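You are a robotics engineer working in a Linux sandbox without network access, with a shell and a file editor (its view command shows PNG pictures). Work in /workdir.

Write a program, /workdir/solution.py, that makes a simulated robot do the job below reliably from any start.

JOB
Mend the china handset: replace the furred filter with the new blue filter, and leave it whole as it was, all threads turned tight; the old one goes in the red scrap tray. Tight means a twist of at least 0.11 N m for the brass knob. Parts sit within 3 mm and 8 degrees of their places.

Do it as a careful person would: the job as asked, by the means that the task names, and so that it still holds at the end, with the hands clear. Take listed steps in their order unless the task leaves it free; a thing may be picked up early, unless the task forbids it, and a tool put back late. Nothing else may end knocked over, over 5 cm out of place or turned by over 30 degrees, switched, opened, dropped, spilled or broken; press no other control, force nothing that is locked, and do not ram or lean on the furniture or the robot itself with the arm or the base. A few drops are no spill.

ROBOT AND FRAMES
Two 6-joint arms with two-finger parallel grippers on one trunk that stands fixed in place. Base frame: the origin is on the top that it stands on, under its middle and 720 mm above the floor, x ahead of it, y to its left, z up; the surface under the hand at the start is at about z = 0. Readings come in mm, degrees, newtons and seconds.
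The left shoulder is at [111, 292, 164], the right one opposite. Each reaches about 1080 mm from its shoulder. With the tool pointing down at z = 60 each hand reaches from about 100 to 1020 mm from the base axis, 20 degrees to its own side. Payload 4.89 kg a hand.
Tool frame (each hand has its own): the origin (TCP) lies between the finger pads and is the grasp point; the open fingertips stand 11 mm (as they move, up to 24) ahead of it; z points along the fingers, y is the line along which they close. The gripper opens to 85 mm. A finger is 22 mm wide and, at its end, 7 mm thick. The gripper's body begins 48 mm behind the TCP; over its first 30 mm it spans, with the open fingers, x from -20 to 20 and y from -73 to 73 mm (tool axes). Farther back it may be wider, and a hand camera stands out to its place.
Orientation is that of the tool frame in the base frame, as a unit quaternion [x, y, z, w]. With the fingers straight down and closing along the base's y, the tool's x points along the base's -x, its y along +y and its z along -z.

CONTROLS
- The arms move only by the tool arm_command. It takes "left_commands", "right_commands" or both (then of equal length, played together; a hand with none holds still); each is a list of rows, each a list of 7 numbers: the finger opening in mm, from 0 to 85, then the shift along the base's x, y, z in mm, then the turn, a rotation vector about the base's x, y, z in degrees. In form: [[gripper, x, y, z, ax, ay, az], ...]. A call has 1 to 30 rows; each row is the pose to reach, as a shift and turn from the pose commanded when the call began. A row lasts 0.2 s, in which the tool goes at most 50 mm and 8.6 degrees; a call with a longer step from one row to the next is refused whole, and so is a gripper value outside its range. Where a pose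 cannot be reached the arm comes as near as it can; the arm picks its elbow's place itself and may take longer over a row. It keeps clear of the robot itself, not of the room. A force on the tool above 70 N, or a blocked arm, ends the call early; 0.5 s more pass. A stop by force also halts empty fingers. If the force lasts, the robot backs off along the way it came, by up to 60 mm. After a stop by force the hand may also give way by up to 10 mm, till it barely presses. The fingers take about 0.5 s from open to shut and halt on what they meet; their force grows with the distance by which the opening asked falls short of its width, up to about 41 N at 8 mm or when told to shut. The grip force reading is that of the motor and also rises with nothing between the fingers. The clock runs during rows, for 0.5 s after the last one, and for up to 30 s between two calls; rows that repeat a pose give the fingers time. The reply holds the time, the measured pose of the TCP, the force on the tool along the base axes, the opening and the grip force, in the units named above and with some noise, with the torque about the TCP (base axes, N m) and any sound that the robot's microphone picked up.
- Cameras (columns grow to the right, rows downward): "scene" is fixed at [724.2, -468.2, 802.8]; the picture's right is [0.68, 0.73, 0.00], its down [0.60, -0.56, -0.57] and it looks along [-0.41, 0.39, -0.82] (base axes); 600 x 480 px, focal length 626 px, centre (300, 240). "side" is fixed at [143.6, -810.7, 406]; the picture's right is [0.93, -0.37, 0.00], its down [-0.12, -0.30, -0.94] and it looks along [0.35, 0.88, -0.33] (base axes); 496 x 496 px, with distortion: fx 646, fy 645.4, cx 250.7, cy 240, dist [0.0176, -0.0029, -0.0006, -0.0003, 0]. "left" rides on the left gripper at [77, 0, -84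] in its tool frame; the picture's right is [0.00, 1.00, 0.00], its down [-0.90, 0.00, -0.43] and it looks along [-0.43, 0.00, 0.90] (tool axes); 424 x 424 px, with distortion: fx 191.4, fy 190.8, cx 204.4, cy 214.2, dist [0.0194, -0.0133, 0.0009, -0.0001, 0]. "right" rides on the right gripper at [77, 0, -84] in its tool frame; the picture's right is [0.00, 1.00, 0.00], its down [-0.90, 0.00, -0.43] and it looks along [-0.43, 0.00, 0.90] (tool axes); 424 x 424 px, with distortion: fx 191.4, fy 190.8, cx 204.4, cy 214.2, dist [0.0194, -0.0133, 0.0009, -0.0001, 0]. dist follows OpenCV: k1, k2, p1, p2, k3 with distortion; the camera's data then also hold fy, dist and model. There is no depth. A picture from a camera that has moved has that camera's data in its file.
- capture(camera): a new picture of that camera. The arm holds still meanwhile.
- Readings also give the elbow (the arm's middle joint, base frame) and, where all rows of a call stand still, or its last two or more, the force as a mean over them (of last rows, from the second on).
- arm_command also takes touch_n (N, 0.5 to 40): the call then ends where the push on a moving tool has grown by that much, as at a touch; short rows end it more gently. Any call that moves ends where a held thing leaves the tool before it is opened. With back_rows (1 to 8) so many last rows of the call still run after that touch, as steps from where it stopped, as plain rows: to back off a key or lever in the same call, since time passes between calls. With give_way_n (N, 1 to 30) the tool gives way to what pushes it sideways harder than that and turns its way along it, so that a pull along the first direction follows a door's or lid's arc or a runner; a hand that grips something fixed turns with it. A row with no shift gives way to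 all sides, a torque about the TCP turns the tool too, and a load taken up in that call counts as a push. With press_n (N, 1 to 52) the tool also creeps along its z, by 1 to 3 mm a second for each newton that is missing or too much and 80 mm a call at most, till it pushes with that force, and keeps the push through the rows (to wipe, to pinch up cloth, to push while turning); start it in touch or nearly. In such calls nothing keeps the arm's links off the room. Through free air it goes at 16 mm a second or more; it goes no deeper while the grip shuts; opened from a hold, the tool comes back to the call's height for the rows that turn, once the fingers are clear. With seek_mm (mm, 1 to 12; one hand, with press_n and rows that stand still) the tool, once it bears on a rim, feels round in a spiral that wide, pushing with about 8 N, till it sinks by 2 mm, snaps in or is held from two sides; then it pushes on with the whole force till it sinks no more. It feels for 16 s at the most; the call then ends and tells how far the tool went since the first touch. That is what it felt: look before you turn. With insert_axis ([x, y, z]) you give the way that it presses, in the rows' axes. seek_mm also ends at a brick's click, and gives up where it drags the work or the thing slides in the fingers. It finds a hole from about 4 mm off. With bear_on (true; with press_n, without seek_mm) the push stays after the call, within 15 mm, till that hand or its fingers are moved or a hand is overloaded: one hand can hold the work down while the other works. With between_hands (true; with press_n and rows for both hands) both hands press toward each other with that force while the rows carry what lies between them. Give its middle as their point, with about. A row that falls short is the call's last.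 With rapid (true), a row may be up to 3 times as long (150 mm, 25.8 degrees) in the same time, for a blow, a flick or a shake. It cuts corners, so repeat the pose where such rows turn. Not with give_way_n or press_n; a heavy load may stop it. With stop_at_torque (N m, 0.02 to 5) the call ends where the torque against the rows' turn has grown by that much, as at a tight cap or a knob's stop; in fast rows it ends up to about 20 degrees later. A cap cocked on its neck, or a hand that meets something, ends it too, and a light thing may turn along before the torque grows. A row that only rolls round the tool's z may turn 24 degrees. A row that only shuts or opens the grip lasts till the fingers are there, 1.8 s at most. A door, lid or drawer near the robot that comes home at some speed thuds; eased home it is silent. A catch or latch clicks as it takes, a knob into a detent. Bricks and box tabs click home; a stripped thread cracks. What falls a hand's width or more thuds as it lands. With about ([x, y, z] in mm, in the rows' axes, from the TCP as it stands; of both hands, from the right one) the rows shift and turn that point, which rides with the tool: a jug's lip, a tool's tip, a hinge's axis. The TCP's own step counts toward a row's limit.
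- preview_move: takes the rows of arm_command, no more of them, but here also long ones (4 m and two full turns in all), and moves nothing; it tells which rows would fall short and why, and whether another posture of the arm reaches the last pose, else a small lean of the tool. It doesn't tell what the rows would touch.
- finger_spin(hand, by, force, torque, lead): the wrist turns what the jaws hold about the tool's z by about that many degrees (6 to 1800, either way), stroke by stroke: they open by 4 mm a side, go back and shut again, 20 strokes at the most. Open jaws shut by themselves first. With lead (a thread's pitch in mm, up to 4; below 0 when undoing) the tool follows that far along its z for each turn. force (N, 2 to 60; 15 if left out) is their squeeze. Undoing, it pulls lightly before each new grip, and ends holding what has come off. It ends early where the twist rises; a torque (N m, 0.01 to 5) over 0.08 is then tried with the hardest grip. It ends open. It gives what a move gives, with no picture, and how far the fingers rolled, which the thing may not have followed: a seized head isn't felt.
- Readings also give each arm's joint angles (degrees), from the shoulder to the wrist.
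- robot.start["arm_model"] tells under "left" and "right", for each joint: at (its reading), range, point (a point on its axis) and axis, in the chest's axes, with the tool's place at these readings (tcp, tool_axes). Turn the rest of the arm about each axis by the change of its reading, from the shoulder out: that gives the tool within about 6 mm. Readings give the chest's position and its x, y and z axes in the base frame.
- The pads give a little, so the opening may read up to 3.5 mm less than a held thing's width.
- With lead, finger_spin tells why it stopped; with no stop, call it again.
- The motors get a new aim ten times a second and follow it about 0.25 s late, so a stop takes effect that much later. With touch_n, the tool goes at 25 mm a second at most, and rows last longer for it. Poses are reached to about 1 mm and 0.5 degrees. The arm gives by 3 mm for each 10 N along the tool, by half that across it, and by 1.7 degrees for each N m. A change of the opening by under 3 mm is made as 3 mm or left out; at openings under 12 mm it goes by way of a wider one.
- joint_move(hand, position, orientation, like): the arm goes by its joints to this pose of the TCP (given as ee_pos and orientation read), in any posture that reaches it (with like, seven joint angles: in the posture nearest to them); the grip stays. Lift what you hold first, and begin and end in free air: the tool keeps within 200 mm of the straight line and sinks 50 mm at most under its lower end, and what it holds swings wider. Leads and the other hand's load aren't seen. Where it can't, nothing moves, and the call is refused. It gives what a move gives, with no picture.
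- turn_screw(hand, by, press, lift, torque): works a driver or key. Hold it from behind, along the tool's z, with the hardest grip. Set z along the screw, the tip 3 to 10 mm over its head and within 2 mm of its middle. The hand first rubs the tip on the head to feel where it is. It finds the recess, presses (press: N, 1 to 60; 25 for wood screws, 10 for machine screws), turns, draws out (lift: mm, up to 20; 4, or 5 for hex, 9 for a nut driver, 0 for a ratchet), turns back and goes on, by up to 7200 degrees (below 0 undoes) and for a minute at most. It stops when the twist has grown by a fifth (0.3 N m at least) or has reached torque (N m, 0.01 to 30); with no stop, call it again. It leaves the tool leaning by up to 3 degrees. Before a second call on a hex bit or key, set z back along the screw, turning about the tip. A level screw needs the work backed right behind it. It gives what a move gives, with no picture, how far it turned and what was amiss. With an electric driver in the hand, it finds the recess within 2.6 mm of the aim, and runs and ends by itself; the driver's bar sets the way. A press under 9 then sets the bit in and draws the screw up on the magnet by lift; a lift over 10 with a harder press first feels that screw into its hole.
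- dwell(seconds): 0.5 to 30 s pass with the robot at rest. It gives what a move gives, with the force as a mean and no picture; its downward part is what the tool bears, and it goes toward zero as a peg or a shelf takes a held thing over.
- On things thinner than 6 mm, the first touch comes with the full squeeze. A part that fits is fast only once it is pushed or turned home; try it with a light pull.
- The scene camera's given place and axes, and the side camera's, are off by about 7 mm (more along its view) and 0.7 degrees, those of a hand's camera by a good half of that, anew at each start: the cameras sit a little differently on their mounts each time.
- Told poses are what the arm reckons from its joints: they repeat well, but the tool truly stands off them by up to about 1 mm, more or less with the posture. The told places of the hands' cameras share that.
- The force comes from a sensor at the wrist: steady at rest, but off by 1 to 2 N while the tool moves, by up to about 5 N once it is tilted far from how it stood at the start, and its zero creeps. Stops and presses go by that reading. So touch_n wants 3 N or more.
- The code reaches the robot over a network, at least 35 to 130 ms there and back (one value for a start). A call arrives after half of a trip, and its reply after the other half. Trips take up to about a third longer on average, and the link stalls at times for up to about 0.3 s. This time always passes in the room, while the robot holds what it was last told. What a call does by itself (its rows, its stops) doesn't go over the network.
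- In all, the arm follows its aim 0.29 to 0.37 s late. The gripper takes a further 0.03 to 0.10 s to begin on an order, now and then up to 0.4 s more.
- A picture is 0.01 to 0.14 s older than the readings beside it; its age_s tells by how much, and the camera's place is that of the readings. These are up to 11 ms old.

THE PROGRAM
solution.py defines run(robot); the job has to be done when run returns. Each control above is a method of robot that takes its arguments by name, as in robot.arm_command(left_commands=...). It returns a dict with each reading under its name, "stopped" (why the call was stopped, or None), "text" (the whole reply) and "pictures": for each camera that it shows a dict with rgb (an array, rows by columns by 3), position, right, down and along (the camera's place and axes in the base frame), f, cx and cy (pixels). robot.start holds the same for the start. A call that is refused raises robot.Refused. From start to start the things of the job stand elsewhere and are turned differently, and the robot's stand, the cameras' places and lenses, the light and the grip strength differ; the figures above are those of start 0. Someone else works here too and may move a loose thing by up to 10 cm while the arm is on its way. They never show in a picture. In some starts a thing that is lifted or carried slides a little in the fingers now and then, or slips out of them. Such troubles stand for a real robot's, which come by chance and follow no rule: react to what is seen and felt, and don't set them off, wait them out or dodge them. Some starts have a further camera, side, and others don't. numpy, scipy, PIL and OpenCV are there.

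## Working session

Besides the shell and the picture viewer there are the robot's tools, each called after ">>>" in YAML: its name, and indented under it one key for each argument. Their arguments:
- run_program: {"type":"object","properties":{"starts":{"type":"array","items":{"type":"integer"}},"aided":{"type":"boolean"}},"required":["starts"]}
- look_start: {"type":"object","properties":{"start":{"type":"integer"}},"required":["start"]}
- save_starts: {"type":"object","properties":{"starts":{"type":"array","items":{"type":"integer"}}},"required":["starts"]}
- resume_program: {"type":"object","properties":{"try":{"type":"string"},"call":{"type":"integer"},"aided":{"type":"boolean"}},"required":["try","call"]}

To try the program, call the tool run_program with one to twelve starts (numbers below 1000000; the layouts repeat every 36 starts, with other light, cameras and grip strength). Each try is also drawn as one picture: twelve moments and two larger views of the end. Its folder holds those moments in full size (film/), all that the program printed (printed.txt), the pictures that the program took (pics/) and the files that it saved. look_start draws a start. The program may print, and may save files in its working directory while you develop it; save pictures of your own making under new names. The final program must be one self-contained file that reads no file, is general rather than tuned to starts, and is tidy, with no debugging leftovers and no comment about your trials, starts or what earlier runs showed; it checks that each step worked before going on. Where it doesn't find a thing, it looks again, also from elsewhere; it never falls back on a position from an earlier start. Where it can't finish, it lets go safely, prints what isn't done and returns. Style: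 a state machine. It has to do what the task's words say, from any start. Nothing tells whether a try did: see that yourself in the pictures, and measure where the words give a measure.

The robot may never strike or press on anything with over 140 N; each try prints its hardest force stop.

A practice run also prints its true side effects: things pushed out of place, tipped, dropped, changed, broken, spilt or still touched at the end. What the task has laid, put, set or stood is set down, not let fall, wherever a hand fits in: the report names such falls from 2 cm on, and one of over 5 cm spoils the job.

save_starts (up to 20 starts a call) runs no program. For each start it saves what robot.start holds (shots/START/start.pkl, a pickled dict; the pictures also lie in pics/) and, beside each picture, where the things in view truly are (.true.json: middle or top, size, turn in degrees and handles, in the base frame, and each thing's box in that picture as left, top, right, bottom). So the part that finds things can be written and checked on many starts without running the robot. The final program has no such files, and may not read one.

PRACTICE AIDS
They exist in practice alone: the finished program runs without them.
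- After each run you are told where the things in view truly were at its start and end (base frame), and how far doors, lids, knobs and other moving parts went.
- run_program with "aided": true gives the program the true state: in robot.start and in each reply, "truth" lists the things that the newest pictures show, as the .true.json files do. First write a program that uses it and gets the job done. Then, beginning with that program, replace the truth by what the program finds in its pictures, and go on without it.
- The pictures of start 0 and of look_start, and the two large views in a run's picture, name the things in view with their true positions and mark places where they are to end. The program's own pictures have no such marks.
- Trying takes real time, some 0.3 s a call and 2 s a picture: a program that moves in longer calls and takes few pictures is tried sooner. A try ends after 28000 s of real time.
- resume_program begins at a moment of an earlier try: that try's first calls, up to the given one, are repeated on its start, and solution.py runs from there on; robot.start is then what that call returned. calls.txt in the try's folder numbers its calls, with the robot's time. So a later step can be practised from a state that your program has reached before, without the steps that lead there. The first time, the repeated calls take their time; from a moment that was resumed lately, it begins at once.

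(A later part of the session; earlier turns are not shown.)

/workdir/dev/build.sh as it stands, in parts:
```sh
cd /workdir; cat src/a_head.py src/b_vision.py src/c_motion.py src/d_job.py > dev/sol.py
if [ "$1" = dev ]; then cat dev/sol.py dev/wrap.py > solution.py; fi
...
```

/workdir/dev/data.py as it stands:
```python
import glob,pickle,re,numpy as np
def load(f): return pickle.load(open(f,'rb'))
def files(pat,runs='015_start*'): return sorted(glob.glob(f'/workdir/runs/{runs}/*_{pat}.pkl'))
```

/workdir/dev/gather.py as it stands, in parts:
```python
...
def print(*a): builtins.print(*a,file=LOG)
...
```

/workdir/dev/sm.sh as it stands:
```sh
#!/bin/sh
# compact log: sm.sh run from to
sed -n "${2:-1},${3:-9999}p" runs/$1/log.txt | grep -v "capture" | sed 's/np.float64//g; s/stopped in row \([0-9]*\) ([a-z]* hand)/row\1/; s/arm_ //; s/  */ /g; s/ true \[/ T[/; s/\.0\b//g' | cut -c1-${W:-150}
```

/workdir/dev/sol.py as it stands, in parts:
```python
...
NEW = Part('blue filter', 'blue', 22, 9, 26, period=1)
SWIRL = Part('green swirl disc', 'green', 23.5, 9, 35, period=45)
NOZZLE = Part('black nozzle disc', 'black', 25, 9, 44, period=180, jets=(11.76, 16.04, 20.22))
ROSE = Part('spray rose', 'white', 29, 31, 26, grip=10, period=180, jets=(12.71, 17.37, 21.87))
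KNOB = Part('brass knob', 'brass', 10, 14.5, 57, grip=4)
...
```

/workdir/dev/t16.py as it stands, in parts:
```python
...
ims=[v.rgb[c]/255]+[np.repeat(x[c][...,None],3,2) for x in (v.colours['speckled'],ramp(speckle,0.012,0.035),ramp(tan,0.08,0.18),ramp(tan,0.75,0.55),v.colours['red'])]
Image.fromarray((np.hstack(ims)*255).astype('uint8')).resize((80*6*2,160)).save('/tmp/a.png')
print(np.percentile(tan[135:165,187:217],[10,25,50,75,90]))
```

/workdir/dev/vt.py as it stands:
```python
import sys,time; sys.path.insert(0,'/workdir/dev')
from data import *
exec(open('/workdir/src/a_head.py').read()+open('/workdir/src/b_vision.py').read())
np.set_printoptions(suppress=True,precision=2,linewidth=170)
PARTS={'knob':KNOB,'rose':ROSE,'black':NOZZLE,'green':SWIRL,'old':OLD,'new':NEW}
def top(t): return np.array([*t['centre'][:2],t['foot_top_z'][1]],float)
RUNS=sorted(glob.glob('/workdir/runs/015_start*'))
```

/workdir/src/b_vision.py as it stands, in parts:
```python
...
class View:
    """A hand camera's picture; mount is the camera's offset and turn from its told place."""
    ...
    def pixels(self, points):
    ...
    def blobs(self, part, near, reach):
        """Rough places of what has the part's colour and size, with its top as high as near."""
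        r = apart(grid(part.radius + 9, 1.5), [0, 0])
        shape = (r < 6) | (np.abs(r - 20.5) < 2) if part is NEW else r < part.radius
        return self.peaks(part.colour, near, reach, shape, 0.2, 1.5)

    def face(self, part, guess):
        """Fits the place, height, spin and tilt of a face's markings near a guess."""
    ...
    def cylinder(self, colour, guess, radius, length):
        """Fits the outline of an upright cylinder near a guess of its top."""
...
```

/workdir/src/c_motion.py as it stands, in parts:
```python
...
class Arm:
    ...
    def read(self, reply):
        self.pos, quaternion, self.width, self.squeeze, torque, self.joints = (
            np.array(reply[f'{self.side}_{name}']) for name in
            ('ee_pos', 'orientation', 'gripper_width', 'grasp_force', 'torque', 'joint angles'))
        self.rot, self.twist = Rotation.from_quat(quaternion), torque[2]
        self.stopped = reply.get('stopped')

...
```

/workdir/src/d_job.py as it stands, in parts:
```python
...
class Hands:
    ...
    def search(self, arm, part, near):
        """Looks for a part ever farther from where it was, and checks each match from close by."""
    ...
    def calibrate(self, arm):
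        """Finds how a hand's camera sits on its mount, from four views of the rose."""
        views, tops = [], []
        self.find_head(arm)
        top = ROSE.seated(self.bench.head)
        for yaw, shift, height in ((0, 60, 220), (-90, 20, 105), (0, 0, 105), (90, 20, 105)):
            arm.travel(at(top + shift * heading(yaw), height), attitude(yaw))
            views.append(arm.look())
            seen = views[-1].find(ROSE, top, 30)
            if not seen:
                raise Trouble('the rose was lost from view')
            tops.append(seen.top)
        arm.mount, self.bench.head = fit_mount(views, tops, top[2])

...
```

>>> run_program:
  starts: [183,187,193,201,221,224,226,233,239,240,245,249]
  aided: true

```text
start 183: the program ran to its end; ended at 773 s after 279 calls; force stops 0; side effects: none; picture: runs/018_start183/film.png
truly, at the start (base frame, mm): china handset body middle [248.0, -80.0, 33.0], turned -90.0 degrees; blue filter middle [195.0, 229.0, 5.0], turned -123.0 degrees; spray rose middle [248.0, -8.0, 42.0], turned -90.0 degrees; brass knob middle [248.0, -8.0, 64.0], turned -90.0 degrees; scrap top [268.0, -396.0, 4.0], turned -53.0 degrees; cleaning sponge middle [600.0, 80.0, 277.0]; tile sponge middle [600.0, -40.0, 277.0]; bathroom cleaner spray middle [611.0, 200.0, 374.0], turned -180.0 degrees; handset leaflet middle [528.0, -367.0, 133.0], turned -100.0 degrees; white spares tray middle [307.0, 190.0, 8.0], turned -93.0 degrees
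truly, at the end (base frame, mm): china handset body middle [248.0, -80.0, 33.0], turned -89.0 degrees; blue filter middle [247.0, -8.0, 31.0], turned -126.0 degrees; spray rose middle [247.0, -8.0, 42.0], turned -92.0 degrees; brass knob middle [247.0, -8.0, 64.0], turned -118.0 degrees; furred filter middle [288.0, -394.0, 9.0], turned -83.0 degrees; scrap top [268.0, -396.0, 4.0], turned -53.0 degrees; handset leaflet middle [528.0, -367.0, 133.0], turned -100.0 degrees; red scrap tray middle [268.0, -396.0, 8.0], turned -53.0 degrees; white spares tray middle [307.0, 190.0, 8.0], turned -93.0 degrees; tile sponge middle [600.0, -40.0, 277.0]; cleaning sponge middle [600.0, 80.0, 277.0]
strip: the spray rose has slipped out of the fingers
The handset is mended, and the furred filter lies in the scrap tray.
calls 279 time 772.7

start 187: the program ran to its end; ended at 710 s after 252 calls; force stops 0; side effects: none; picture: runs/018_start187/film.png
truly, at the start (base frame, mm): china handset body middle [198.0, -130.0, 33.0], turned -90.0 degrees; blue filter middle [199.0, 194.0, 9.0], turned -114.0 degrees; spray rose middle [198.0, -58.0, 42.0], turned -90.0 degrees; brass knob middle [198.0, -58.0, 64.0], turned -90.0 degrees; scrap top [209.0, -424.0, 4.0], turned -111.0 degrees; cleaning sponge middle [550.0, 30.0, 277.0]; tile sponge middle [550.0, -90.0, 277.0]; bathroom cleaner spray middle [561.0, 150.0, 374.0], turned -180.0 degrees; handset leaflet middle [484.0, -413.0, 133.0], turned -84.0 degrees
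truly, at the end (base frame, mm): china handset body middle [198.0, -128.0, 33.0], turned -90.0 degrees; blue filter middle [198.0, -57.0, 31.0], turned -113.0 degrees; spray rose middle [198.0, -57.0, 42.0], turned -89.0 degrees; brass knob middle [198.0, -57.0, 64.0], turned -101.0 degrees; furred filter middle [230.0, -422.0, 9.0], turned -91.0 degrees; scrap top [209.0, -424.0, 4.0], turned -111.0 degrees; handset leaflet middle [484.0, -413.0, 133.0], turned -84.0 degrees; guest towel middle [531.0, 683.0, 341.0], its own corners [[543.0, 546.0, 218.0], [556.0, 817.0, 226.0], [522.0, 815.0, 224.0], [514.0, 550.0, 228.0]], 12% lying open; tile sponge middle [550.0, -90.0, 277.0]; red scrap tray middle [209.0, -424.0, 8.0], turned -111.0 degrees; bathroom cleaner spray middle [561.0, 150.0, 374.0], turned -180.0 degrees; white spares tray middle [199.0, 194.0, 8.0], turned -114.0 degrees; cleaning sponge middle [550.0, 30.0, 277.0]
The handset is mended, and the furred filter lies in the scrap tray.
calls 252 time 710.4

start 193: the program ran to its end; ended at 840 s after 335 calls; force stops 0; side effects: none; picture: runs/018_start193/film.png
truly, at the start (base frame, mm): china handset body middle [198.0, -130.0, 33.0], turned -90.0 degrees; blue filter middle [145.0, 162.0, 5.0], turned -125.0 degrees; spray rose middle [198.0, -58.0, 42.0], turned -90.0 degrees; brass knob middle [198.0, -58.0, 64.0], turned -90.0 degrees; scrap top [201.0, -366.0, 4.0], turned -95.0 degrees; tile sponge middle [550.0, -90.0, 277.0]; cleaning sponge middle [550.0, 30.0, 277.0]; bathroom cleaner spray middle [561.0, 150.0, 374.0], turned -180.0 degrees; handset leaflet middle [493.0, -385.0, 133.0], turned -83.0 degrees
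truly, at the end (base frame, mm): china handset body middle [200.0, -124.0, 33.0], turned -93.0 degrees; blue filter middle [205.0, -53.0, 31.0], turned -128.0 degrees; spray rose middle [205.0, -53.0, 42.0], turned -93.0 degrees; brass knob middle [205.0, -53.0, 64.0], turned -115.0 degrees; furred filter middle [219.0, -357.0, 9.0], turned -68.0 degrees; scrap top [201.0, -366.0, 4.0], turned -95.0 degrees; handset leaflet middle [493.0, -385.0, 133.0], turned -83.0 degrees; tile sponge middle [550.0, -90.0, 277.0]; red scrap tray middle [201.0, -366.0, 8.0], turned -95.0 degrees; white spares tray middle [254.0, 153.0, 8.0], turned -83.0 degrees; cleaning sponge middle [550.0, 30.0, 277.0]
The handset is mended, and the furred filter lies in the scrap tray.
calls 335 time 840.2

start 201: the program ran to its end; ended at 718 s after 251 calls; force stops 0; side effects: none; picture: runs/018_start201/film.png
truly, at the start (base frame, mm): china handset body middle [198.0, -130.0, 33.0], turned -90.0 degrees; blue filter middle [206.0, 154.0, 9.0], turned -166.0 degrees; spray rose middle [198.0, -58.0, 42.0], turned -90.0 degrees; brass knob middle [198.0, -58.0, 64.0], turned -90.0 degrees; scrap top [235.0, -409.0, 4.0], turned -113.0 degrees; tile sponge middle [550.0, -90.0, 277.0]; cleaning sponge middle [550.0, 30.0, 277.0]; bathroom cleaner spray middle [561.0, 150.0, 374.0], turned -180.0 degrees; handset leaflet middle [490.0, -392.0, 133.0], turned -83.0 degrees; glass cleaner spray middle [561.0, 280.0, 374.0], turned -180.0 degrees; white spares tray middle [200.0, 112.0, 8.0], turned -84.0 degrees
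truly, at the end (base frame, mm): china handset body middle [198.0, -130.0, 33.0], turned -90.0 degrees; spray rose middle [199.0, -58.0, 42.0], turned -88.0 degrees; brass knob middle [198.0, -58.0, 64.0], turned -104.0 degrees; furred filter middle [256.0, -407.0, 9.0], turned -86.0 degrees; scrap top [235.0, -409.0, 4.0], turned -113.0 degrees; glass cleaner spray middle [561.0, 280.0, 374.0], turned -180.0 degrees; handset leaflet middle [490.0, -392.0, 133.0], turned -83.0 degrees; red scrap tray middle [235.0, -409.0, 8.0], turned -113.0 degrees; guest towel middle [531.0, 683.0, 341.0], its own corners [[543.0, 546.0, 218.0], [556.0, 817.0, 226.0], [522.0, 815.0, 224.0], [514.0, 550.0, 228.0]], 12% lying open; tile sponge middle [550.0, -90.0, 277.0]; bathroom cleaner spray middle [561.0, 150.0, 374.0], turned -180.0 degrees; cleaning sponge middle [550.0, 30.0, 277.0]
The handset is mended, and the furred filter lies in the scrap tray.
calls 251 time 717.6

start 221: the program ran to its end; ended at 914 s after 390 calls; force stops 0; side effects: none; picture: runs/018_start221/film.png
truly, at the start (base frame, mm): china handset body middle [298.0, -30.0, 33.0], turned -90.0 degrees; blue filter middle [308.0, 228.0, 9.0], turned 55.0 degrees; spray rose middle [298.0, 42.0, 42.0], turned -90.0 degrees; brass knob middle [298.0, 42.0, 64.0], turned -90.0 degrees; scrap top [335.0, -312.0, 4.0], turned -103.0 degrees; cleaning sponge middle [650.0, 130.0, 277.0]; bathroom cleaner spray middle [661.0, 250.0, 374.0], turned -180.0 degrees; tile sponge middle [650.0, 10.0, 277.0]; bathroom cleaner trigger middle [693.0, 250.0, 437.0], turned to -0.0 degrees (shut 0.0, open 22.0); handset leaflet middle [578.0, -342.0, 133.0], turned -99.0 degrees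; glass cleaner spray middle [661.0, 380.0, 374.0], turned -180.0 degrees; glass cleaner trigger middle [693.0, 380.0, 437.0], turned to -0.0 degrees (shut 0.0, open 22.0); white spares tray middle [341.0, 231.0, 8.0], turned -101.0 degrees; red scrap tray middle [335.0, -312.0, 8.0], turned -103.0 degrees
truly, at the end (base frame, mm): china handset body middle [299.0, -26.0, 33.0], turned -92.0 degrees; blue filter middle [302.0, 45.0, 31.0], turned 54.0 degrees; spray rose middle [302.0, 45.0, 42.0], turned -94.0 degrees; brass knob middle [302.0, 45.0, 64.0], turned 70.0 degrees; furred filter middle [335.0, -312.0, 9.0], turned -89.0 degrees; scrap top [335.0, -312.0, 4.0], turned -103.0 degrees; red scrap tray middle [335.0, -312.0, 8.0], turned -103.0 degrees; handset leaflet middle [578.0, -342.0, 133.0], turned -99.0 degrees; tile sponge middle [650.0, 10.0, 277.0]
truly, parts that move: bathroom cleaner trigger turns from 0 (shut) to 22 (open) degrees: -0 at the start, -0 to -0 on the way, -0 at the end; glass cleaner trigger turns from 0 (shut) to 22 (open) degrees: -0 at the start, -0 to -0 on the way, -0 at the end
inspect: the brass knob was not found
recover: the brass knob was not found
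recover: the brass knob was not found
recover: the brass knob was not found
recover: the brass knob was not found
recover: the brass knob was not found
recover: the brass knob was not found
Not done: scrapping the furred filter, fitting the brass knob, the last check
calls 390 time 913.5

start 224: the program ran to its end; ended at 706 s after 241 calls; force stops 0; side effects: none; picture: runs/018_start224/film.png
truly, at the start (base frame, mm): china handset body middle [298.0, -30.0, 33.0], turned -90.0 degrees; blue filter middle [289.0, 289.0, 9.0], turned 10.0 degrees; spray rose middle [298.0, 42.0, 42.0], turned -90.0 degrees; brass knob middle [298.0, 42.0, 64.0], turned -90.0 degrees; scrap top [354.0, -312.0, 4.0], turned -105.0 degrees; cleaning sponge middle [650.0, 130.0, 277.0]; tile sponge middle [650.0, 10.0, 277.0]; bathroom cleaner spray middle [661.0, 250.0, 374.0], turned -180.0 degrees; bathroom cleaner trigger middle [693.0, 250.0, 437.0], turned to -0.0 degrees (shut 0.0, open 22.0); handset leaflet middle [591.0, -305.0, 133.0], turned -96.0 degrees; glass cleaner spray middle [661.0, 380.0, 374.0], turned -180.0 degrees; red scrap tray middle [354.0, -312.0, 8.0], turned -105.0 degrees; white spares tray middle [313.0, 297.0, 8.0], turned -88.0 degrees
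truly, at the end (base frame, mm): china handset body middle [297.0, -29.0, 33.0], turned -89.0 degrees; blue filter middle [295.0, 43.0, 31.0], turned 12.0 degrees; spray rose middle [295.0, 42.0, 42.0], turned -81.0 degrees; brass knob middle [295.0, 42.0, 64.0], turned -112.0 degrees; furred filter middle [355.0, -311.0, 9.0], turned -90.0 degrees; scrap top [354.0, -312.0, 4.0], turned -105.0 degrees; red scrap tray middle [354.0, -312.0, 8.0], turned -105.0 degrees; glass cleaner spray middle [661.0, 380.0, 374.0], turned -180.0 degrees; white spares tray middle [313.0, 297.0, 8.0], turned -88.0 degrees; handset leaflet middle [591.0, -305.0, 133.0], turned -96.0 degrees; bathroom cleaner spray middle [661.0, 250.0, 374.0], turned -180.0 degrees; bathroom cleaner trigger middle [693.0, 250.0, 437.0], turned to -0.0 degrees (shut 0.0, open 22.0); cleaning sponge middle [650.0, 130.0, 277.0]
truly, parts that move: bathroom cleaner trigger turns from 0 (shut) to 22 (open) degrees: -0 at the start, -0 to -0 on the way, -0 at the end
The handset is mended, and the furred filter lies in the scrap tray.
calls 241 time 705.5

start 226: the program ran to its end; ended at 793 s after 284 calls; force stops 0; side effects: none; picture: runs/018_start226/film.png
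truly, at the start (base frame, mm): china handset body middle [198.0, -130.0, 33.0], turned -90.0 degrees; blue filter middle [191.0, 155.0, 9.0], turned -75.0 degrees; spray rose middle [198.0, -58.0, 42.0], turned -90.0 degrees; brass knob middle [198.0, -58.0, 64.0], turned -90.0 degrees; scrap top [192.0, -369.0, 4.0], turned -84.0 degrees; tile sponge middle [550.0, -90.0, 277.0]; cleaning sponge middle [550.0, 30.0, 277.0]; bathroom cleaner spray middle [561.0, 150.0, 374.0], turned -180.0 degrees; handset leaflet middle [476.0, -419.0, 133.0], turned -83.0 degrees; glass cleaner spray middle [561.0, 280.0, 374.0], turned -180.0 degrees
truly, at the end (base frame, mm): china handset body middle [198.0, -127.0, 33.0], turned -93.0 degrees; spray rose middle [202.0, -56.0, 42.0], turned -89.0 degrees; brass knob middle [202.0, -55.0, 64.0], turned -124.0 degrees; furred filter middle [212.0, -361.0, 9.0], turned -69.0 degrees; scrap top [192.0, -369.0, 4.0], turned -84.0 degrees; handset leaflet middle [476.0, -419.0, 133.0], turned -83.0 degrees; tile sponge middle [550.0, -90.0, 277.0]; red scrap tray middle [192.0, -369.0, 8.0], turned -84.0 degrees; white spares tray middle [191.0, 172.0, 8.0], turned -83.0 degrees; cleaning sponge middle [550.0, 30.0, 277.0]
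The handset is mended, and the furred filter lies in the scrap tray.
calls 284 time 793.2

start 233: the program ran to its end; ended at 733 s after 252 calls; force stops 0; side effects: none; picture: runs/018_start233/film.png
truly, at the start (base frame, mm): china handset body middle [248.0, -80.0, 33.0], turned -90.0 degrees; blue filter middle [243.0, 188.0, 9.0], turned -53.0 degrees; spray rose middle [248.0, -8.0, 42.0], turned -90.0 degrees; brass knob middle [248.0, -8.0, 64.0], turned -90.0 degrees; scrap top [274.0, -370.0, 4.0], turned -64.0 degrees; cleaning sponge middle [600.0, 80.0, 277.0]; tile sponge middle [600.0, -40.0, 277.0]; bathroom cleaner spray middle [611.0, 200.0, 374.0], turned -180.0 degrees; glass cleaner spray middle [611.0, 330.0, 374.0], turned -180.0 degrees; handset leaflet middle [526.0, -381.0, 133.0], turned -82.0 degrees
truly, at the end (base frame, mm): china handset body middle [249.0, -79.0, 33.0], turned -87.0 degrees; blue filter middle [244.0, -8.0, 31.0], turned -41.0 degrees; spray rose middle [245.0, -7.0, 42.0], turned -87.0 degrees; brass knob middle [245.0, -7.0, 64.0], turned -86.0 degrees; furred filter middle [293.0, -364.0, 9.0], turned -76.0 degrees; scrap top [274.0, -370.0, 4.0], turned -64.0 degrees; glass cleaner spray middle [611.0, 330.0, 374.0], turned -180.0 degrees; handset leaflet middle [526.0, -381.0, 133.0], turned -82.0 degrees; red scrap tray middle [274.0, -370.0, 8.0], turned -64.0 degrees; bathroom cleaner spray middle [611.0, 200.0, 374.0], turned -180.0 degrees; white spares tray middle [282.0, 203.0, 8.0], turned -113.0 degrees; tile sponge middle [600.0, -40.0, 277.0]; cleaning sponge middle [600.0, 80.0, 277.0]
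The handset is mended, and the furred filter lies in the scrap tray.
calls 252 time 733.3

start 239: the program ran to its end; ended at 752 s after 273 calls; force stops 0; side effects: none; picture: runs/018_start239/film.png
truly, at the start (base frame, mm): china handset body middle [198.0, -130.0, 33.0], turned -90.0 degrees; blue filter middle [148.0, 148.0, 5.0], turned 143.0 degrees; spray rose middle [198.0, -58.0, 42.0], turned -90.0 degrees; brass knob middle [198.0, -58.0, 64.0], turned -90.0 degrees; scrap top [209.0, -444.0, 4.0], turned -84.0 degrees; tile sponge middle [550.0, -90.0, 277.0]; cleaning sponge middle [550.0, 30.0, 277.0]; bathroom cleaner spray middle [561.0, 150.0, 374.0], turned -180.0 degrees; handset leaflet middle [486.0, -402.0, 133.0], turned -81.0 degrees; glass cleaner spray middle [561.0, 280.0, 374.0], turned -180.0 degrees
truly, at the end (base frame, mm): china handset body middle [198.0, -128.0, 33.0], turned -87.0 degrees; blue filter middle [194.0, -57.0, 31.0], turned 146.0 degrees; spray rose middle [194.0, -56.0, 42.0], turned -88.0 degrees; brass knob middle [194.0, -57.0, 64.0], turned -100.0 degrees; furred filter middle [228.0, -446.0, 9.0], turned -99.0 degrees; scrap top [209.0, -444.0, 4.0], turned -84.0 degrees; handset leaflet middle [486.0, -402.0, 133.0], turned -81.0 degrees; tile sponge middle [550.0, -90.0, 277.0]; red scrap tray middle [209.0, -444.0, 8.0], turned -84.0 degrees; white spares tray middle [257.0, 191.0, 8.0], turned -91.0 degrees; cleaning sponge middle [550.0, 30.0, 277.0]
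The handset is mended, and the furred filter lies in the scrap tray.
calls 273 time 752.1

start 240: the program ran to its end; ended at 737 s after 253 calls; force stops 0; side effects: none; picture: runs/018_start240/film.png
truly, at the start (base frame, mm): china handset body middle [198.0, -130.0, 33.0], turned -90.0 degrees; blue filter middle [222.0, 152.0, 9.0], turned 158.0 degrees; spray rose middle [198.0, -58.0, 42.0], turned -90.0 degrees; brass knob middle [198.0, -58.0, 64.0], turned -90.0 degrees; scrap top [224.0, -381.0, 4.0], turned -82.0 degrees; cleaning sponge middle [550.0, 30.0, 277.0]; tile sponge middle [550.0, -90.0, 277.0]; bathroom cleaner spray middle [561.0, 150.0, 374.0], turned -180.0 degrees; handset leaflet middle [489.0, -390.0, 133.0], turned -82.0 degrees; glass cleaner spray middle [561.0, 280.0, 374.0], turned -180.0 degrees; white spares tray middle [258.0, 158.0, 8.0], turned -60.0 degrees; red scrap tray middle [224.0, -381.0, 8.0], turned -82.0 degrees
truly, at the end (base frame, mm): china handset body middle [199.0, -130.0, 33.0], turned -90.0 degrees; spray rose middle [199.0, -59.0, 42.0], turned -90.0 degrees; brass knob middle [199.0, -59.0, 64.0], turned -115.0 degrees; furred filter middle [242.0, -375.0, 9.0], turned -76.0 degrees; scrap top [224.0, -381.0, 4.0], turned -82.0 degrees; handset leaflet middle [489.0, -390.0, 133.0], turned -82.0 degrees; red scrap tray middle [224.0, -381.0, 8.0], turned -82.0 degrees; tile sponge middle [550.0, -90.0, 277.0]; white spares tray middle [258.0, 158.0, 8.0], turned -60.0 degrees; cleaning sponge middle [550.0, 30.0, 277.0]
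The handset is mended, and the furred filter lies in the scrap tray.
calls 253 time 736.8

start 245: the program ran to its end; ended at 726 s after 252 calls; force stops 0; side effects: none; picture: runs/018_start245/film.png
truly, at the start (base frame, mm): china handset body middle [198.0, -130.0, 33.0], turned -90.0 degrees; blue filter middle [187.0, 144.0, 9.0], turned 61.0 degrees; spray rose middle [198.0, -58.0, 42.0], turned -90.0 degrees; brass knob middle [198.0, -58.0, 64.0], turned -90.0 degrees; scrap top [235.0, -449.0, 4.0], turned -82.0 degrees; tile sponge middle [550.0, -90.0, 277.0]; cleaning sponge middle [550.0, 30.0, 277.0]; bathroom cleaner spray middle [561.0, 150.0, 374.0], turned -180.0 degrees; handset leaflet middle [497.0, -417.0, 133.0], turned -83.0 degrees; red scrap tray middle [235.0, -449.0, 8.0], turned -82.0 degrees
truly, at the end (base frame, mm): china handset body middle [200.0, -129.0, 33.0], turned -90.0 degrees; spray rose middle [200.0, -57.0, 42.0], turned -91.0 degrees; brass knob middle [199.0, -57.0, 64.0], turned -110.0 degrees; furred filter middle [255.0, -450.0, 9.0], turned -98.0 degrees; scrap top [235.0, -449.0, 4.0], turned -82.0 degrees; handset leaflet middle [497.0, -417.0, 133.0], turned -83.0 degrees; tile sponge middle [550.0, -90.0, 277.0]; red scrap tray middle [235.0, -449.0, 8.0], turned -82.0 degrees; cleaning sponge middle [550.0, 30.0, 277.0]; white spares tray middle [206.0, 125.0, 8.0], turned -86.0 degrees
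The handset is mended, and the furred filter lies in the scrap tray.
calls 252 time 725.9

start 249: the program ran to its end; ended at 748 s after 292 calls; force stops 0; side effects: none; picture: runs/018_start249/film.png
truly, at the start (base frame, mm): china handset body middle [198.0, -130.0, 33.0], turned -90.0 degrees; blue filter middle [238.0, 147.0, 9.0], turned 160.0 degrees; spray rose middle [198.0, -58.0, 42.0], turned -90.0 degrees; brass knob middle [198.0, -58.0, 64.0], turned -90.0 degrees; scrap top [200.0, -398.0, 4.0], turned -87.0 degrees; tile sponge middle [550.0, -90.0, 277.0]; cleaning sponge middle [550.0, 30.0, 277.0]; bathroom cleaner spray middle [561.0, 150.0, 374.0], turned -180.0 degrees; handset leaflet middle [476.0, -417.0, 133.0], turned -99.0 degrees; glass cleaner spray middle [561.0, 280.0, 374.0], turned -180.0 degrees; red scrap tray middle [200.0, -398.0, 8.0], turned -87.0 degrees; white spares tray middle [256.0, 184.0, 8.0], turned -124.0 degrees
truly, at the end (base frame, mm): china handset body middle [200.0, -127.0, 33.0], turned -93.0 degrees; blue filter middle [204.0, -55.0, 31.0], turned 117.0 degrees; spray rose middle [203.0, -55.0, 42.0], turned -91.0 degrees; brass knob middle [203.0, -55.0, 64.0], turned -43.0 degrees; furred filter middle [220.0, -394.0, 9.0], turned -81.0 degrees; scrap top [200.0, -398.0, 4.0], turned -87.0 degrees; handset leaflet middle [476.0, -417.0, 133.0], turned -99.0 degrees; tile sponge middle [550.0, -90.0, 277.0]; red scrap tray middle [200.0, -398.0, 8.0], turned -87.0 degrees; white spares tray middle [256.0, 184.0, 8.0], turned -124.0 degrees; cleaning sponge middle [550.0, 30.0, 277.0]
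The handset is mended, and the furred filter lies in the scrap tray.
calls 292 time 747.8
```

```bash
cd /workdir; cat > dev/ins.py <<'E'
# per run: probes for each part, twists, turns
import sys,re
for r in sys.argv[1:]:
    L=open(f'/workdir/runs/{r}/log.txt').read().split('\n'); out=[]; i=0
    while i<len(L):
        l=L[i]
        if l.startswith('* slip_on'):
            n=0; i+=1
            while i<len(L) and L[i].startswith('  #'):
                n+='touch_n' in L[i]; i+=1
            out.append(f'p{n}'); continue
        if l.startswith('* knob_resists'):
            t=[]; i+=1
            while L[i].startswith('  #'): t.append(re.search(r'Tz (\S+)',L[i])[1].replace('0.','.')); g=re.search(r' g (\S+)',L[i-1]); i+=1
            out.append('T['+' '.join(t[:1]+t[2:-1])+'] g'+g[1]); continue
        m=re.search(r'rolled (\S+)',l)
        if m and 'fing' in l: out.append('r'+re.findall(r'rolled (\S+)',l)[-1])
        if 'TROUBLE' in l: out.append('!')
        i+=1
    print(r[-3:],' '.join(out))
E
python3 dev/ins.py $(ls runs | grep 018_); n=$(grep -n "TROUBLE" runs/018_start221/log.txt | head -1 | cut -d: -f1); W=130 dev/sm.sh 018_start221 1 $n | grep "measure brass\|^\* [a-z]*$\|search" | tail -22
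```

```text
183 r-820.0 r-720.0 r-720.0 ! p1 p1 p1 p1 p1 r720.0 r720.0 r720.0 r0.0 T[.03 .28 .16 .17 .14 .12 .09 .09 .08 .09 .25 .3] g39.8
187 r-811.0 r-900.0 r-540.0 p1 p1 p1 p2 p1 r720.0 r720.0 r720.0 r9.0 T[.01 .07 .11 .1 .09 .12 .28 .32] g44.1
193 r-810.0 r-720.0 r-720.0 p4 p4 p12 p11 p1 r720.0 r720.0 r678.0 T[.0 .04 .18 .11 .15 .07 .06 .05 .0 .11 .12 .31 .29] g38.3
201 r-810.0 r-900.0 r-540.0 p1 p1 p1 p1 p1 r720.0 r720.0 r720.0 r53.0 T[.03 .14 .06 .1 .08 .04 .18 .24] g32.6
221 r-831.0 r-900.0 r-540.0 p4 p1 p4 p12 p1 r720.0 r720.0 r720.0 r210.0 T[.0 .17 .07 .16 .12 .05 .04 .2 .28] g39.4 ! ! ! ! ! ! !
224 r-830.0 r-900.0 r-540.0 p1 p1 p1 p1 p1 r720.0 r720.0 r720.0 r58.0 T[-.03 .25 .17] g43.6
226 r-810.0 r-720.0 r-720.0 p4 p1 p5 p5 p1 r720.0 r720.0 r720.0 r50.0 T[.03 .23 .26] g40.6
233 r-820.0 r-900.0 r-540.0 p1 p3 p1 p2 p1 r720.0 r720.0 r720.0 r8.0 T[-.02 .08 .08 .27 .16] g29.6
239 r-810.0 r-900.0 r-540.0 p1 p2 p2 p5 p1 r720.0 r720.0 r720.0 r8.0 T[.0 .06 .05 .04 .05 .16 .15] g38.3
240 r-810.0 r-900.0 r-540.0 p1 p1 p1 p1 p1 r720.0 r720.0 r720.0 r16.0 T[.0 .16 .09 .07 .15 .08 .09 .05 .12 .22 .17] g29.1
245 r-810.0 r-900.0 r-540.0 p1 p1 p1 p1 p1 r720.0 r720.0 r670.0 T[-.01 -.01 .13 .07 .05 .11 .08 .05 .06 .15 .22] g31.7
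249 r-810.0 r-900.0 r-540.0 p4 p4 p1 p4 p1 r720.0 r720.0 r720.0 r9.0 T[-.01 .17 .27] g34.7
* survey
* search left spray rose [250 40 57]
* search left blue filter [340.7 231.1 13]
* unscrew
 measure brass knob [212.3 72.2 14.5] -> [215.1 72.3 14.5] s0.84 tilt 0 spin 0 T[216 73 7] yaw -88
* strip
* strip
* strip
* scrap
* fit
* fit
* fit
* fit
* fit
 measure brass knob [212.1 72.3 14.5] -> [215.3 72.4 14.5] s0.87 tilt 0 spin 0 T[216 73 7] yaw -88
 measure brass knob [320.1 44 88.4] -> [319.6 44.2 88.4] s0.84 tilt 0 spin 0 T[321 44 81] yaw -88
* tighten
* inspect
 measure brass knob [296.5 45.3 71.5] -> None T[302 45 64] yaw 70
* search left brass knob [301 45.3 14.5]
```

```bash
cd /workdir && for r in 224 226; do echo == $r; W=120 dev/sm.sh 018_start$r | grep "measure spray\|^\* \(unscrew\|strip\|fit\|tighten\|inspect\|slip_on\|steady\|grasp left spray\)" | sed -n '10,99p' | sed 's/measure spray rose \[[^]]*\] -> //; s/tilt [0-9.]* //' | uniq | tr '\n' ';' | cut -c1-2200; echo; done
```

```text
== 224
 [294.7 43.1 57] s0.93 spin 89.7 T[298 42 42] yaw -90; [296.5 39.1 57] s0.95 spin 89.8 T[298 42 42] yaw -90;* unscrew; [297.8 42.1 57] s0.93 spin 89.7 T[298 42 42] yaw -90;* steady_handle; [297.8 42.1 57] s0.94 spin 89.8 T[298 42 42] yaw -90; [297.7 42.1 57] s0.94 spin 89.7 T[298 42 42] yaw -90;* strip; [296.4 41.9 57] s0.97 spin 90.3 T[296 42 42] yaw -89;* grasp left spray rose [296.4 41.9 57]; [375.9 71.3 31] s0.96 spin 90.3 T[376 71 16] yaw -89;* strip;* fit;* slip_on [295.9 42.9 0] [0 0 0];* fit;* slip_on [295.9 43.1 0] [-0.8 0 0];* fit;* slip_on [295.5 43.1 0] [-0.2 0 0];* fit; [376 71.4 31] s0.96 spin 90.3 T[376 71 16] yaw -89;* grasp left spray rose [376 71.4 31] Grip(yaw=0, lean=0, offset=(0), gap=6.5); [331.1 43.3 105] s0.95 spin 90.3 T[331 43 89] yaw -89;* slip_on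 [295.4 42.6 0] [-0.1 0 0]; [295.4 42.6 57] s0.96 spin 90.3 T[296 43 42] yaw -89;* fit; [295.2 42.7 57] s0.97 spin 90.3 T[296 43 42] yaw -89;* steady_handle; [295.2 42.7 57] s0.97 spin 90.3 T[296 43 42] yaw -89; [294.9 42.6 57] s0.97 spin 90.4 T[295 42 42] yaw -89;* slip_on [294.9 42.6 0] [0 0 0];* tighten;* inspect; [294.4 42.2 57] s0.93 spin 98.5 T[295 42 42] yaw -81;

== 226
 [192.9 -57.2 57] s0.95 spin 89.6 T[198 -58 42] yaw -90; [196.2 -62.2 57] s0.94 spin 89.5 T[198 -58 42] yaw -90;* unscrew; [197 -58.6 57] s0.95 spin 89.7 T[198 -58 42] yaw -90;* steady_handle; [197 -58.5 57] s0.95 spin 89.7 T[198 -58 42] yaw -90; [197 -58.5 57] s0.95 spin 89.4 T[198 -58 42] yaw -90;* strip; [196.7 -57.8 57] s0.96 spin 89.4 T[198 -58 42] yaw -90;* grasp left spray rose [196.7 -57.8 57]; [276.5 -28.4 31] s0.95 spin 89.4 T[278 -28 16] yaw -90;* strip;* fit;* slip_on [197.5 -57.4 0] [0 0 0];* fit;* slip_on [198.9 -56.8 0] [-0.5 0 0];* fit;* slip_on [200.2 -56.3 0] [-2.2 0 0];* fit; [276.8 -28.3 31] s0.96 spin 89.4 T[278 -28 16] yaw -90;* grasp left spray rose [276.8 -28.3 31] Grip(yaw=0, lean=0, offset=(0), gap=6.5); [234.3 -56.6 105] s0.95 spin 85.5 T[236 -56 89] yaw -94;* slip_on [200.8 -56 0] [1.4 -0 0]; [200.4 -55.4 57] s0.96 spin 85.8 T[201 -55 42] yaw -94;* fit; [201.1 -55.3 57] s0.96 spin 85.8 T[201 -55 42] yaw -94;* steady_handle; [201.1 -55.3 57] s0.96 spin 85.8 T[201 -55 42] yaw -94; [201.1 -55.3 57] s0.96 spin 85.7 T[201 -55 42] yaw -94;* slip_on [201.1 -55.3 0] [0 0 0];* tighten;* inspect; [201.2 -56.3 57] s0.95 spin 90.7 T[202 -56 42] yaw -89;
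```

```bash
cd /workdir && python3 - <<'E'
import re
for r in ('018_start193','018_start221','018_start249','018_start226'):
    L=open(f'runs/{r}/log.txt').read().split('\n'); print(r,[l[11:] for l in L if '= mount' in l][-1])
    for i,l in enumerate(L):
        if l.startswith('* aim_at_stud'):
            j=i+2; s=''
            while not L[j].startswith('* slip'):
                m=re.search(r'measure (\w+).*-> \[(\S+) (\S+) .*?(true \[(\S+) (\S+) |$)',L[j])
                if m: s+=f'{m[1]}({m[2]},{m[3]})'+(f'T({m[5][:-2]},{m[6][:-2]}) ' if m[5] else ' ')
                j+=1
            s+='stud'+re.search(r'\[(\S+ \S+)',L[j])[1]+' :'; j+=1
            while L[j].startswith('  #'):
                if 'touch_n' in L[j]: m=re.search(r'-> \[(\S+) (\S+) (\S+)\].*F (\[.*?\])',L[j]); s+=f' {m[1]},{m[2]},{m[3][:-2]}'
                j+=1
            if 'brass' not in s: print('  ',s)
E
W=110 dev/sm.sh 018_start224 | grep -A8 "^\* tighten" | cut -c1-140; n=$(grep -n "TROUBLE" runs/018_start221/log.txt | head -1 | cut -d: -f1); grep -B1 "measure brass knob \[296.5" runs/018_start221/log.txt | head -1
```

```text
018_start193 [-2.74 1.06 -0.79 -0.99 0.03 -0.18] [197.7 -58.6 0.0]
   head(196.7,-58.1) blue(231.0,-57.1)T(233,-56) stud196.9 -58.0 : 196.1,-57.9,87 197.8,-57.8,89 197.4,-57.4,88 196.1,-56.5,50
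   blue(197.7,-57.1)T(198,-56) green(231.4,-58.9)T(233,-58) stud197.8 -57.3 : 198.2,-57.1,86 200.1,-56.8,88 199.3,-56.0,86 198.5,-57.1,57
   green(199.4,-57.5)T(199,-57) black(232.2,-57.7)T(234,-57) stud199.3 -57.3 : 199.8,-56.8,86 200.8,-56.7,87 201.2,-56.1,88 198.5,-55.8,85 198.9,-57.2,86 199.6,-57.5,86 199.7,-58.0,87 203.5,-57.2,88 201.8,-55.9,88 200.8,-54.9,87 200.1,-54.9,86 198.8,-55.1,66
   black(200.5,-55.3)T(200,-55) spray(233.4,-57.6)T(235,-57) stud200.5 -55.3 : 202.0,-55.2,82 201.7,-55.0,82 202.7,-53.4,82 200.6,-54.7,66 200.3,-54.8,65 200.3,-55.1,65 201.6,-55.9,66 204.2,-55.2,66 203.5,-54.3,65 202.7,-52.3,66 201.8,-52.8,55
018_start221 [3.66 2.16 -0.38 -1.00 -0.27 -0.13] [297.4 42.0 0.0]
   head(296.1,42.3) blue(331.6,42.7)T(333,43) stud296.2 42.3 : 296.3,42.1,87 297.1,41.5,88 297.1,42.6,87 296.2,42.8,49
   blue(297.7,43.3)T(298,43) green(331.1,42.7)T(333,43) stud298.0 43.1 : 298.4,42.5,57
   green(299.7,43.1)T(299,43) black(332.4,43.8)T(334,44) stud299.3 43.1 : 299.3,42.7,86 301.8,42.3,88 300.8,43.5,87 298.9,43.7,66
   black(300.2,44.0)T(300,44) spray(333.6,43.8)T(336,44) stud300.2 44.0 : 300.7,42.9,82 302.4,43.5,81 301.8,44.4,81 299.1,43.8,65 299.9,43.4,65 300.2,42.7,66 301.1,42.2,66 303.1,42.6,67 302.7,44.4,66 301.9,44.5,66 301.3,45.7,66 300.0,45.1,56
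018_start249 [-1.72 1.93 -0.12 -0.76 -0.20 0.09] [197.5 -58.0 0.0]
   head(197.3,-57.5) blue(231.3,-57.0)T(233,-57) stud197.5 -57.5 : 198.3,-57.6,87 198.9,-58.1,88 199.2,-56.3,88 197.9,-56.5,49
   blue(198.7,-56.1)T(198,-56) green(232.5,-57.5)T(234,-58) stud198.7 -56.3 : 197.9,-56.8,86 200.1,-56.0,88 199.1,-56.4,87 197.5,-55.2,57
   green(199.5,-55.2)T(199,-55) black(233.6,-56.4)T(235,-56) stud199.5 -55.5 : 199.5,-55.9,66
   black(201.2,-55.8)T(201,-56) spray(234.2,-55.4)T(236,-55) stud201.2 -55.8 : 201.8,-56.1,80 203.7,-56.1,82 201.6,-55.0,66 201.6,-54.9,57
018_start226 [-1.16 6.34 1.66 -1.02 -0.01 0.14] [197.3 -58.2 0.0]
   head(197.4,-57.4) blue(232.8,-58.4)T(234,-58) stud197.5 -57.4 : 197.3,-57.0,87 199.1,-56.9,88 198.0,-55.8,87 197.8,-56.5,49
   blue(198.9,-56.8)T(199,-56) green(232.3,-57.7)T(233,-57) stud198.9 -56.8 : 198.9,-56.3,57
   green(200.6,-56.3)T(200,-56) black(234.0,-57.2)T(235,-57) stud200.2 -56.3 : 200.0,-56.1,87 201.8,-56.2,88 201.4,-54.8,88 199.2,-55.4,86 199.2,-55.8,66
   black(200.8,-56.0)T(201,-56) spray(234.3,-56.6)T(236,-56) stud200.8 -56.0 : 201.9,-56.2,81 202.4,-55.6,81 202.4,-54.4,80 201.2,-55.1,65 200.9,-55.2,56
* tighten
 #215 t552 fing l {'by': 720, 'force': 25, 'lead': 1, 'torque': 0.2} -> [294.8 42.3 88.2] w 30 g 0.1 F [0 -0 0
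 #216 t553 l 2r [30 0 0 -3 0 0 0] -> [294.9 42.2 85.4] w 30 g 0.1 F [0 -0 -0] Tz 0.03 
 #217 t602 fing l {'by': 720, 'force': 25, 'lead': 1, 'torque': 0.2} -> [295.6 42.4 82.8] w 30.7 g 0 F [-0 -0 
 #218 t603 l 2r [31 0 0 3 0 0 0] -> [295.4 42.4 85.6] w 30.7 g 0 F [0 -0 -1] Tz 0 
 #219 t653 fing l {'by': 720, 'force': 25, 'lead': 1, 'torque': 0.2} -> [294.4 42.2 83] w 30.7 g 0.1 F [0 -0 0
 #220 t654 l 2r [31 0 0 2 0 0 0] -> [294.5 42.4 84.9] w 30.7 g 0.1 F [-0 -0 -0] Tz -0.02 
 #221 t676 fing l {'by': 720, 'force': 25, 'lead': 1, 'torque': 0.2} -> [294.4 42.5 84.5] w 30 g 0 F [0 0 -0] 
* knob_resists
  #294 capture left
```

```bash
cd /workdir/dev && cat > t21.py <<'E'
# raw free-height sightings of the face parts in the left camera, with the truth
from vt import *
from multiprocessing import Pool
NM={'blue filter':NEW,'green swirl disc':SWIRL,'black nozzle disc':NOZZLE,'spray rose':ROSE}
def job(d):
    L=open(d+'/log.txt').read().split('\n'); out=[]; cap=None; cal=False; mount=None; st=''
    for l in L:
        if l.startswith('* '): st=l.split()[1] if not l.startswith('* calibrate') else 'cal'+l.split()[2]
        m=re.match(r'  #(\d+) capture (\w+)',l)
        if m: cap=(int(m[1]),m[2])
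        if '= mount' in l and st=='calleft': mount=np.array(re.search(r'\[(.*?)\]',l)[1].split(),float)
        m=re.match(r'\s+measure (.*?) \[.*?\] -> \[(.*?)\].*true \[(.*?)\]',l)
        if m and m[1] in NM and cap[1]=='left':
            P=NM[m[1]]; pic=pickle.load(open(f'{d}/p{cap[0]:03d}_left.pkl','rb'))
            t=[t for t in pic['truth'] if t['name']==m[1]][0]
            T=np.array(t['centre'],float); z=T[2]+P.height/2
            zz=min((P.height,P.height+4,P.seat+P.height),key=lambda q:abs(q-z)); held=abs(zz-z)>2
            T[2]=z if held else zz
            v=View(pic['pic'],np.zeros(6)); 
            vm=View(pic['pic'],mount if mount is not None else np.zeros(6)); s=vm.face(P,np.array(m[2].split(),float))
            ray=vm.axes@(s.top-vm.position)
            out.append(dict(n=cap[0],st=st,part=m[1],held=held,T=T,ray=ray,pos=v.position,axes=v.axes,score=s.score,age=pic['pic'].get('age_s'),lens={k:pic['pic'][k] for k in('f','fy','cx','cy','dist')}))
    return d[-12:],dict(mount=mount,obs=out)
ds=sorted(glob.glob('/workdir/runs/018_start*'))+[d for d in sorted(glob.glob('/workdir/runs/017_start*')) if d[-3:] in('182','184','191','194','196','202','205','214')]
with Pool(2) as P: R=dict(P.map(job,ds))
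pickle.dump(R,open('/tmp/obs.pkl','wb'))
E
time python3 t21.py; cat > t22.py <<'E'
from vt import *
R=pickle.load(open('/tmp/obs.pkl','rb'))
def world(o,m,fs=1):
    ax=Rotation.from_rotvec(m[3:6],degrees=True).as_matrix()@o['axes']; pos=o['pos']+m[:3]@o['axes']
    return pos,(o['ray']*[1,1,fs])@ax
def slid(o,m,fs=1):
    pos,r=world(o,m,fs); return (pos+r*(o['T'][2]-pos[2])/r[2]-o['T'])[:2], pos[2]+r[2]-o['T'][2]
if __name__=='__main__':
  for k,r in R.items():
    O=[o for o in r['obs'] if o['score']>.8]
    def mis(m):
        e=[]
        for o in O:
            xy,z=slid(o,m); e+=[*((xy-m[6:8])/.5),z/(1.5 if o['part']=='spray rose' or o['part'][0:3]=='bla' else 3)/(o['ray'][2]/140)**2]
        return np.array([*e,*(m[6:8]/.5),*(m[3:6]/.6)])
    f=least_squares(mis,np.zeros(8)); 
    cal=[o for o in O if o['st']=='calleft'][-4:]
    print(k[-3:],'cal',r['mount'],'all',f.x,'f',round(O[0]['lens']['f']),'| calviews',*[np.array([*slid(o,f.x)[0],slid(o,f.x)[1]]).round(1) for o in cal])
E
python3 t22.py | sed 's/  */ /g; s/\[ /[/g'
```

```text
183 cal [-1.07 3.33 1.92 0.31 -0.1 -0.06] all [-1.22 3.59 2.19 0.2 -0.1 -0.11 -0.12 0.55] f 191 | calviews [-0.3 0.5 -1.4] [-0.2 0.6 -0.1] [-0.2 0.4 -0.3] [0. 0.6 0.1]
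187 cal [-0.87 -1.03 0.23 0.56 -0.04 -0.15] all [-1.71 -0.42 2.68 0.28 -0.39 0.16 0.17 -0.25] f 191 | calviews [0.4 -0.4 -1.5] [0.2 -0.4 0.1] [-0.1 -0.2 0. ] [0.3 -0.5 -0.2]
193 cal [-2.74 1.06 -0.79 -0.99 0.03 -0.18] all [-3.1 -1.17 -5.89 -0.07 -0.11 -0.08 -0.25 -0.53] f 191 | calviews [-0.1 -0.6 -0.9] [-0.3 -0.8 -0.1] [0. -0.5 0. ] [-0.3 -0.7 -0.1]
201 cal [0.15 0.05 -8.08 -0.09 0.28 0.32] all [-0.35 -0.33 -8.17 0.06 0.1 0.44 -0.39 -0.19] f 191 | calviews [-0.2 -0.2 -1.6] [-0.5 -0.4 0.1] [-0.5 -0.3 -0.1] [-0.4 -0.4 0.1]
221 cal [3.66 2.16 -0.38 -1. -0.27 -0.13] all [4.14 -0.1 -5.53 -0.08 -0.14 -0.06 -0.34 0.07] f 191 | calviews [-0.4 -0.2 -1.4] [-0.4 0.1 0.1] [-0.4 0.1 -0.1] [-0.5 0.2 0.2]
224 cal [-1.5 2.88 1.29 -0.07 -0.12 -0. ] all [-1.45 3.35 2.58 -0.25 -0.1 -0.07 -0.28 0.03] f 191 | calviews [-0.2 0.1 -1.7] [-0.3 -0. -0. ] [-0.5 -0.1 -0.6] [-0.3 0.2 0.2]
226 cal [-1.16 6.34 1.66 -1.02 -0.01 0.14] all [-1.23 3.98 -3.02 -0.01 -0.06 0.21 -0.28 -0.23] f 191 | calviews [-0. -0.2 -1.8] [-0.3 -0.2 -0.2] [-0.2 -0.2 -0.3] [-0.6 -0.2 0. ]
233 cal [-2.62 0.43 1.14 0.72 -0.15 -0.41] all [-2.63 2.11 4.71 0.02 -0.23 -0.6 -0.24 -0.57] f 191 | calviews [-0.4 -0.2 -1.3] [-0.2 -0.8 0.4] [-0.4 -0.4 0. ] [-0.4 -0.7 0.5]
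239 cal [1.58 0.49 1.07 0.65 -0.31 -0.16] all [0.75 1.88 5.18 0.04 -0.61 -0.09 -0.09 0.06] f 191 | calviews [0.1 0.3 -0.7] [-0.2 0.1 0.3] [-0.3 -0. -0.1] [-0.1 0. 0.2]
240 cal [1.36 -2.73 -1.36 -0.06 -0.08 -0.08] all [1.62 -2.93 -2.08 0.02 -0.03 -0.12 -0.12 -0.58] f 191 | calviews [-0.2 -0.6 -1.6] [-0.1 -0.6 0.3] [-0. -0.6 0.3] [-0.3 -0.7 0.2]
245 cal [1.54 0.63 -0.09 -0.28 -0.15 -0.22] all [2.11 -0.86 -1.57 0.28 0.03 -0.16 0.34 0.05] f 191 | calviews [0.4 0.1 -0.6] [0.5 0.3 -0. ] [0.3 0.4 -0.5] [0.3 0.1 -0.4]
249 cal [-1.72 1.93 -0.12 -0.76 -0.2 0.09] all [-2.55 -0.22 -5.29 0.13 -0.51 0.35 -0.26 0.03] f 191 | calviews [-0.4 0. -1. ] [-0.2 -0.1 0.2] [-0.4 -0.1 -0.2] [-0.5 0.2 0.2]
182 cal [-0.76 -0.94 -8.99 0.11 -0.36 -0.25] all [-1.2 -0.87 -9.03 0.14 -0.51 -0.14 -0.2 0.06] f 191 | calviews [-0. -0.2 -0.8] [-0.2 -0.2 -0.1] [-0. -0.2 0. ] [-0.2 0.2 0.2]
184 cal [3.81 1.01 0.86 0.27 0.16 0.14] all [3.56 1.57 2.97 0.05 0.14 -0.04 0.1 0.73] f 191 | calviews [0.3 0.4 -0.4] [0. 0.9 -0. ] [0.3 0.8 -0.4] [0.3 1. 0.1]
191 cal [2.05 -0.51 0.42 0.53 -0.15 -0.27] all [2.38 -0.2 2.14 0.35 -0.02 -0.38 0.27 0.14] f 191 | calviews [0.4 0.2 -1.9] [0.3 0.4 0.1] [0.1 0.3 0. ] [0.3 0.1 0.5]
194 cal [1.55 -0.07 5.33 -0.05 -0.11 0.04] all [1.93 0.11 5.49 -0.04 0.04 -0.04 -0.59 0.28] f 191 | calviews [-0.5 0.3 -0.9] [-0.7 0.2 -0. ] [-0.5 0.3 0. ] [-0.8 0.7 0.1]
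196 cal [1.53 -2.18 3.91 0.12 0.01 -0.06] all [0.74 -2.01 3.75 0.15 -0.35 0.12 -0.68 -0.43] f 191 | calviews [-0.6 -0.2 -1.3] [-0.7 -0.9 0.5] [-0.5 -0.3 0.1] [-0.7 -0.2 0.4]
202 cal [-0.59 3.04 0.58 -0.63 0.16 -0.03] all [-0.45 2.41 -1.76 -0.37 0.28 -0.27 0.1 0.26] f 191 | calviews [-0.2 0.3 -1.3] [-0. 0.2 0.1] [0. 0.1 -0.2] [0.4 0.2 -0. ]
205 cal [-1.59 0.08 4.47 0.21 0.02 0.28] all [-2.36 0.41 4.35 0.08 -0.28 0.51 0.25 0.38] f 191 | calviews [-0. 0.4 -1.4] [0.4 0.4 0.1] [0.4 0.3 0.2] [0.3 0.4 0.2]
214 cal [2.36 7.05 3.53 0.2 0.13 -0.04] all [1.97 6.35 2.33 0.44 -0.03 -0.09 0.39 -0.24] f 191 | calviews [0.3 0.1 -1.5] [0.4 -0.1 0.1] [0.3 -0.1 -0. ] [0.5 -0.5 -0.3]
real	7m4.987s
user	13m42.589s
sys	0m1.161s
```

```bash
cd /workdir && python3 - <<'E'
def sub(p,*pairs):
    s=open(p).read()
    for a,b in pairs:
        assert s.count(a)==1,(p,a,s.count(a))
        s=s.replace(a,b)
    open(p,'w').write(s)
sub('src/d_job.py',("            tops.append(seen.top)\n","            tops.append(views[-1].face(ROSE, seen.top).top)\n"))
E
cd dev; cat > t23.py <<'E'
from vt import *
from PIL import Image
ims=[]
for f,m in (('018_start221/p294_left.pkl',[3.66,2.16,-0.38,-1.00,-0.27,-0.13]),):
    p=pickle.load(open('/workdir/runs/'+f,'rb'))['pic']; v=View(p,np.array(m)); g=np.array([301,45.3,71.5])
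    print(v.blobs(KNOB,g,8)); s=v.cylinder('brass',np.array([296.5,45.3,71.5]),10,14.5); print(s); print(v.cylinder('brass',s.top,10,14.5))
    r,c=v.pixels(g).astype(int); sl=np.s_[r-50:r+50,c-50:c+50]
    ims+=[v.rgb[sl]/255,np.repeat(v.colours['brass'][sl][...,None],3,2)]; print(v.rgb[r-20:r+16:3,c].astype(int).tolist())
Image.fromarray((np.hstack(ims)*255).astype('uint8')).resize((600,300)).save('/tmp/a.png')
E
python3 t23.py; cd ..; grep -h "measure brass" runs/01[78]*/log.txt | grep -o " s0\.[0-9]*\|None" | sort | uniq -c | tr '\n' ' '
```

```text
[Sighting(top=array([296.5,  45.3,  71.5]), score=np.float64(0.8130952615505647), tilt=0.0, spin=0.0, level=False)]
Sighting(top=array([300.34,  45.06,  71.5 ]), score=np.float64(0.8696603345803005), tilt=0.0, spin=0.0, level=False)
Sighting(top=array([300.71,  45.02,  71.5 ]), score=np.float64(0.0), tilt=0.0, spin=0.0, level=False)
[[144, 134, 118], [119, 95, 52], [131, 104, 53], [111, 87, 38], [100, 79, 35], [108, 86, 40], [104, 83, 37], [106, 84, 39], [107, 85, 39], [105, 84, 42], [181, 174, 164], [192, 192, 187]]
      2  s0.73       1  s0.76       1  s0.78       4  s0.79       1  s0.80       3  s0.81       9  s0.82      13  s0.83      11  s0.84      15  s0.85      12  s0.86      11  s0.87       4  s0.88       7 None 
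```

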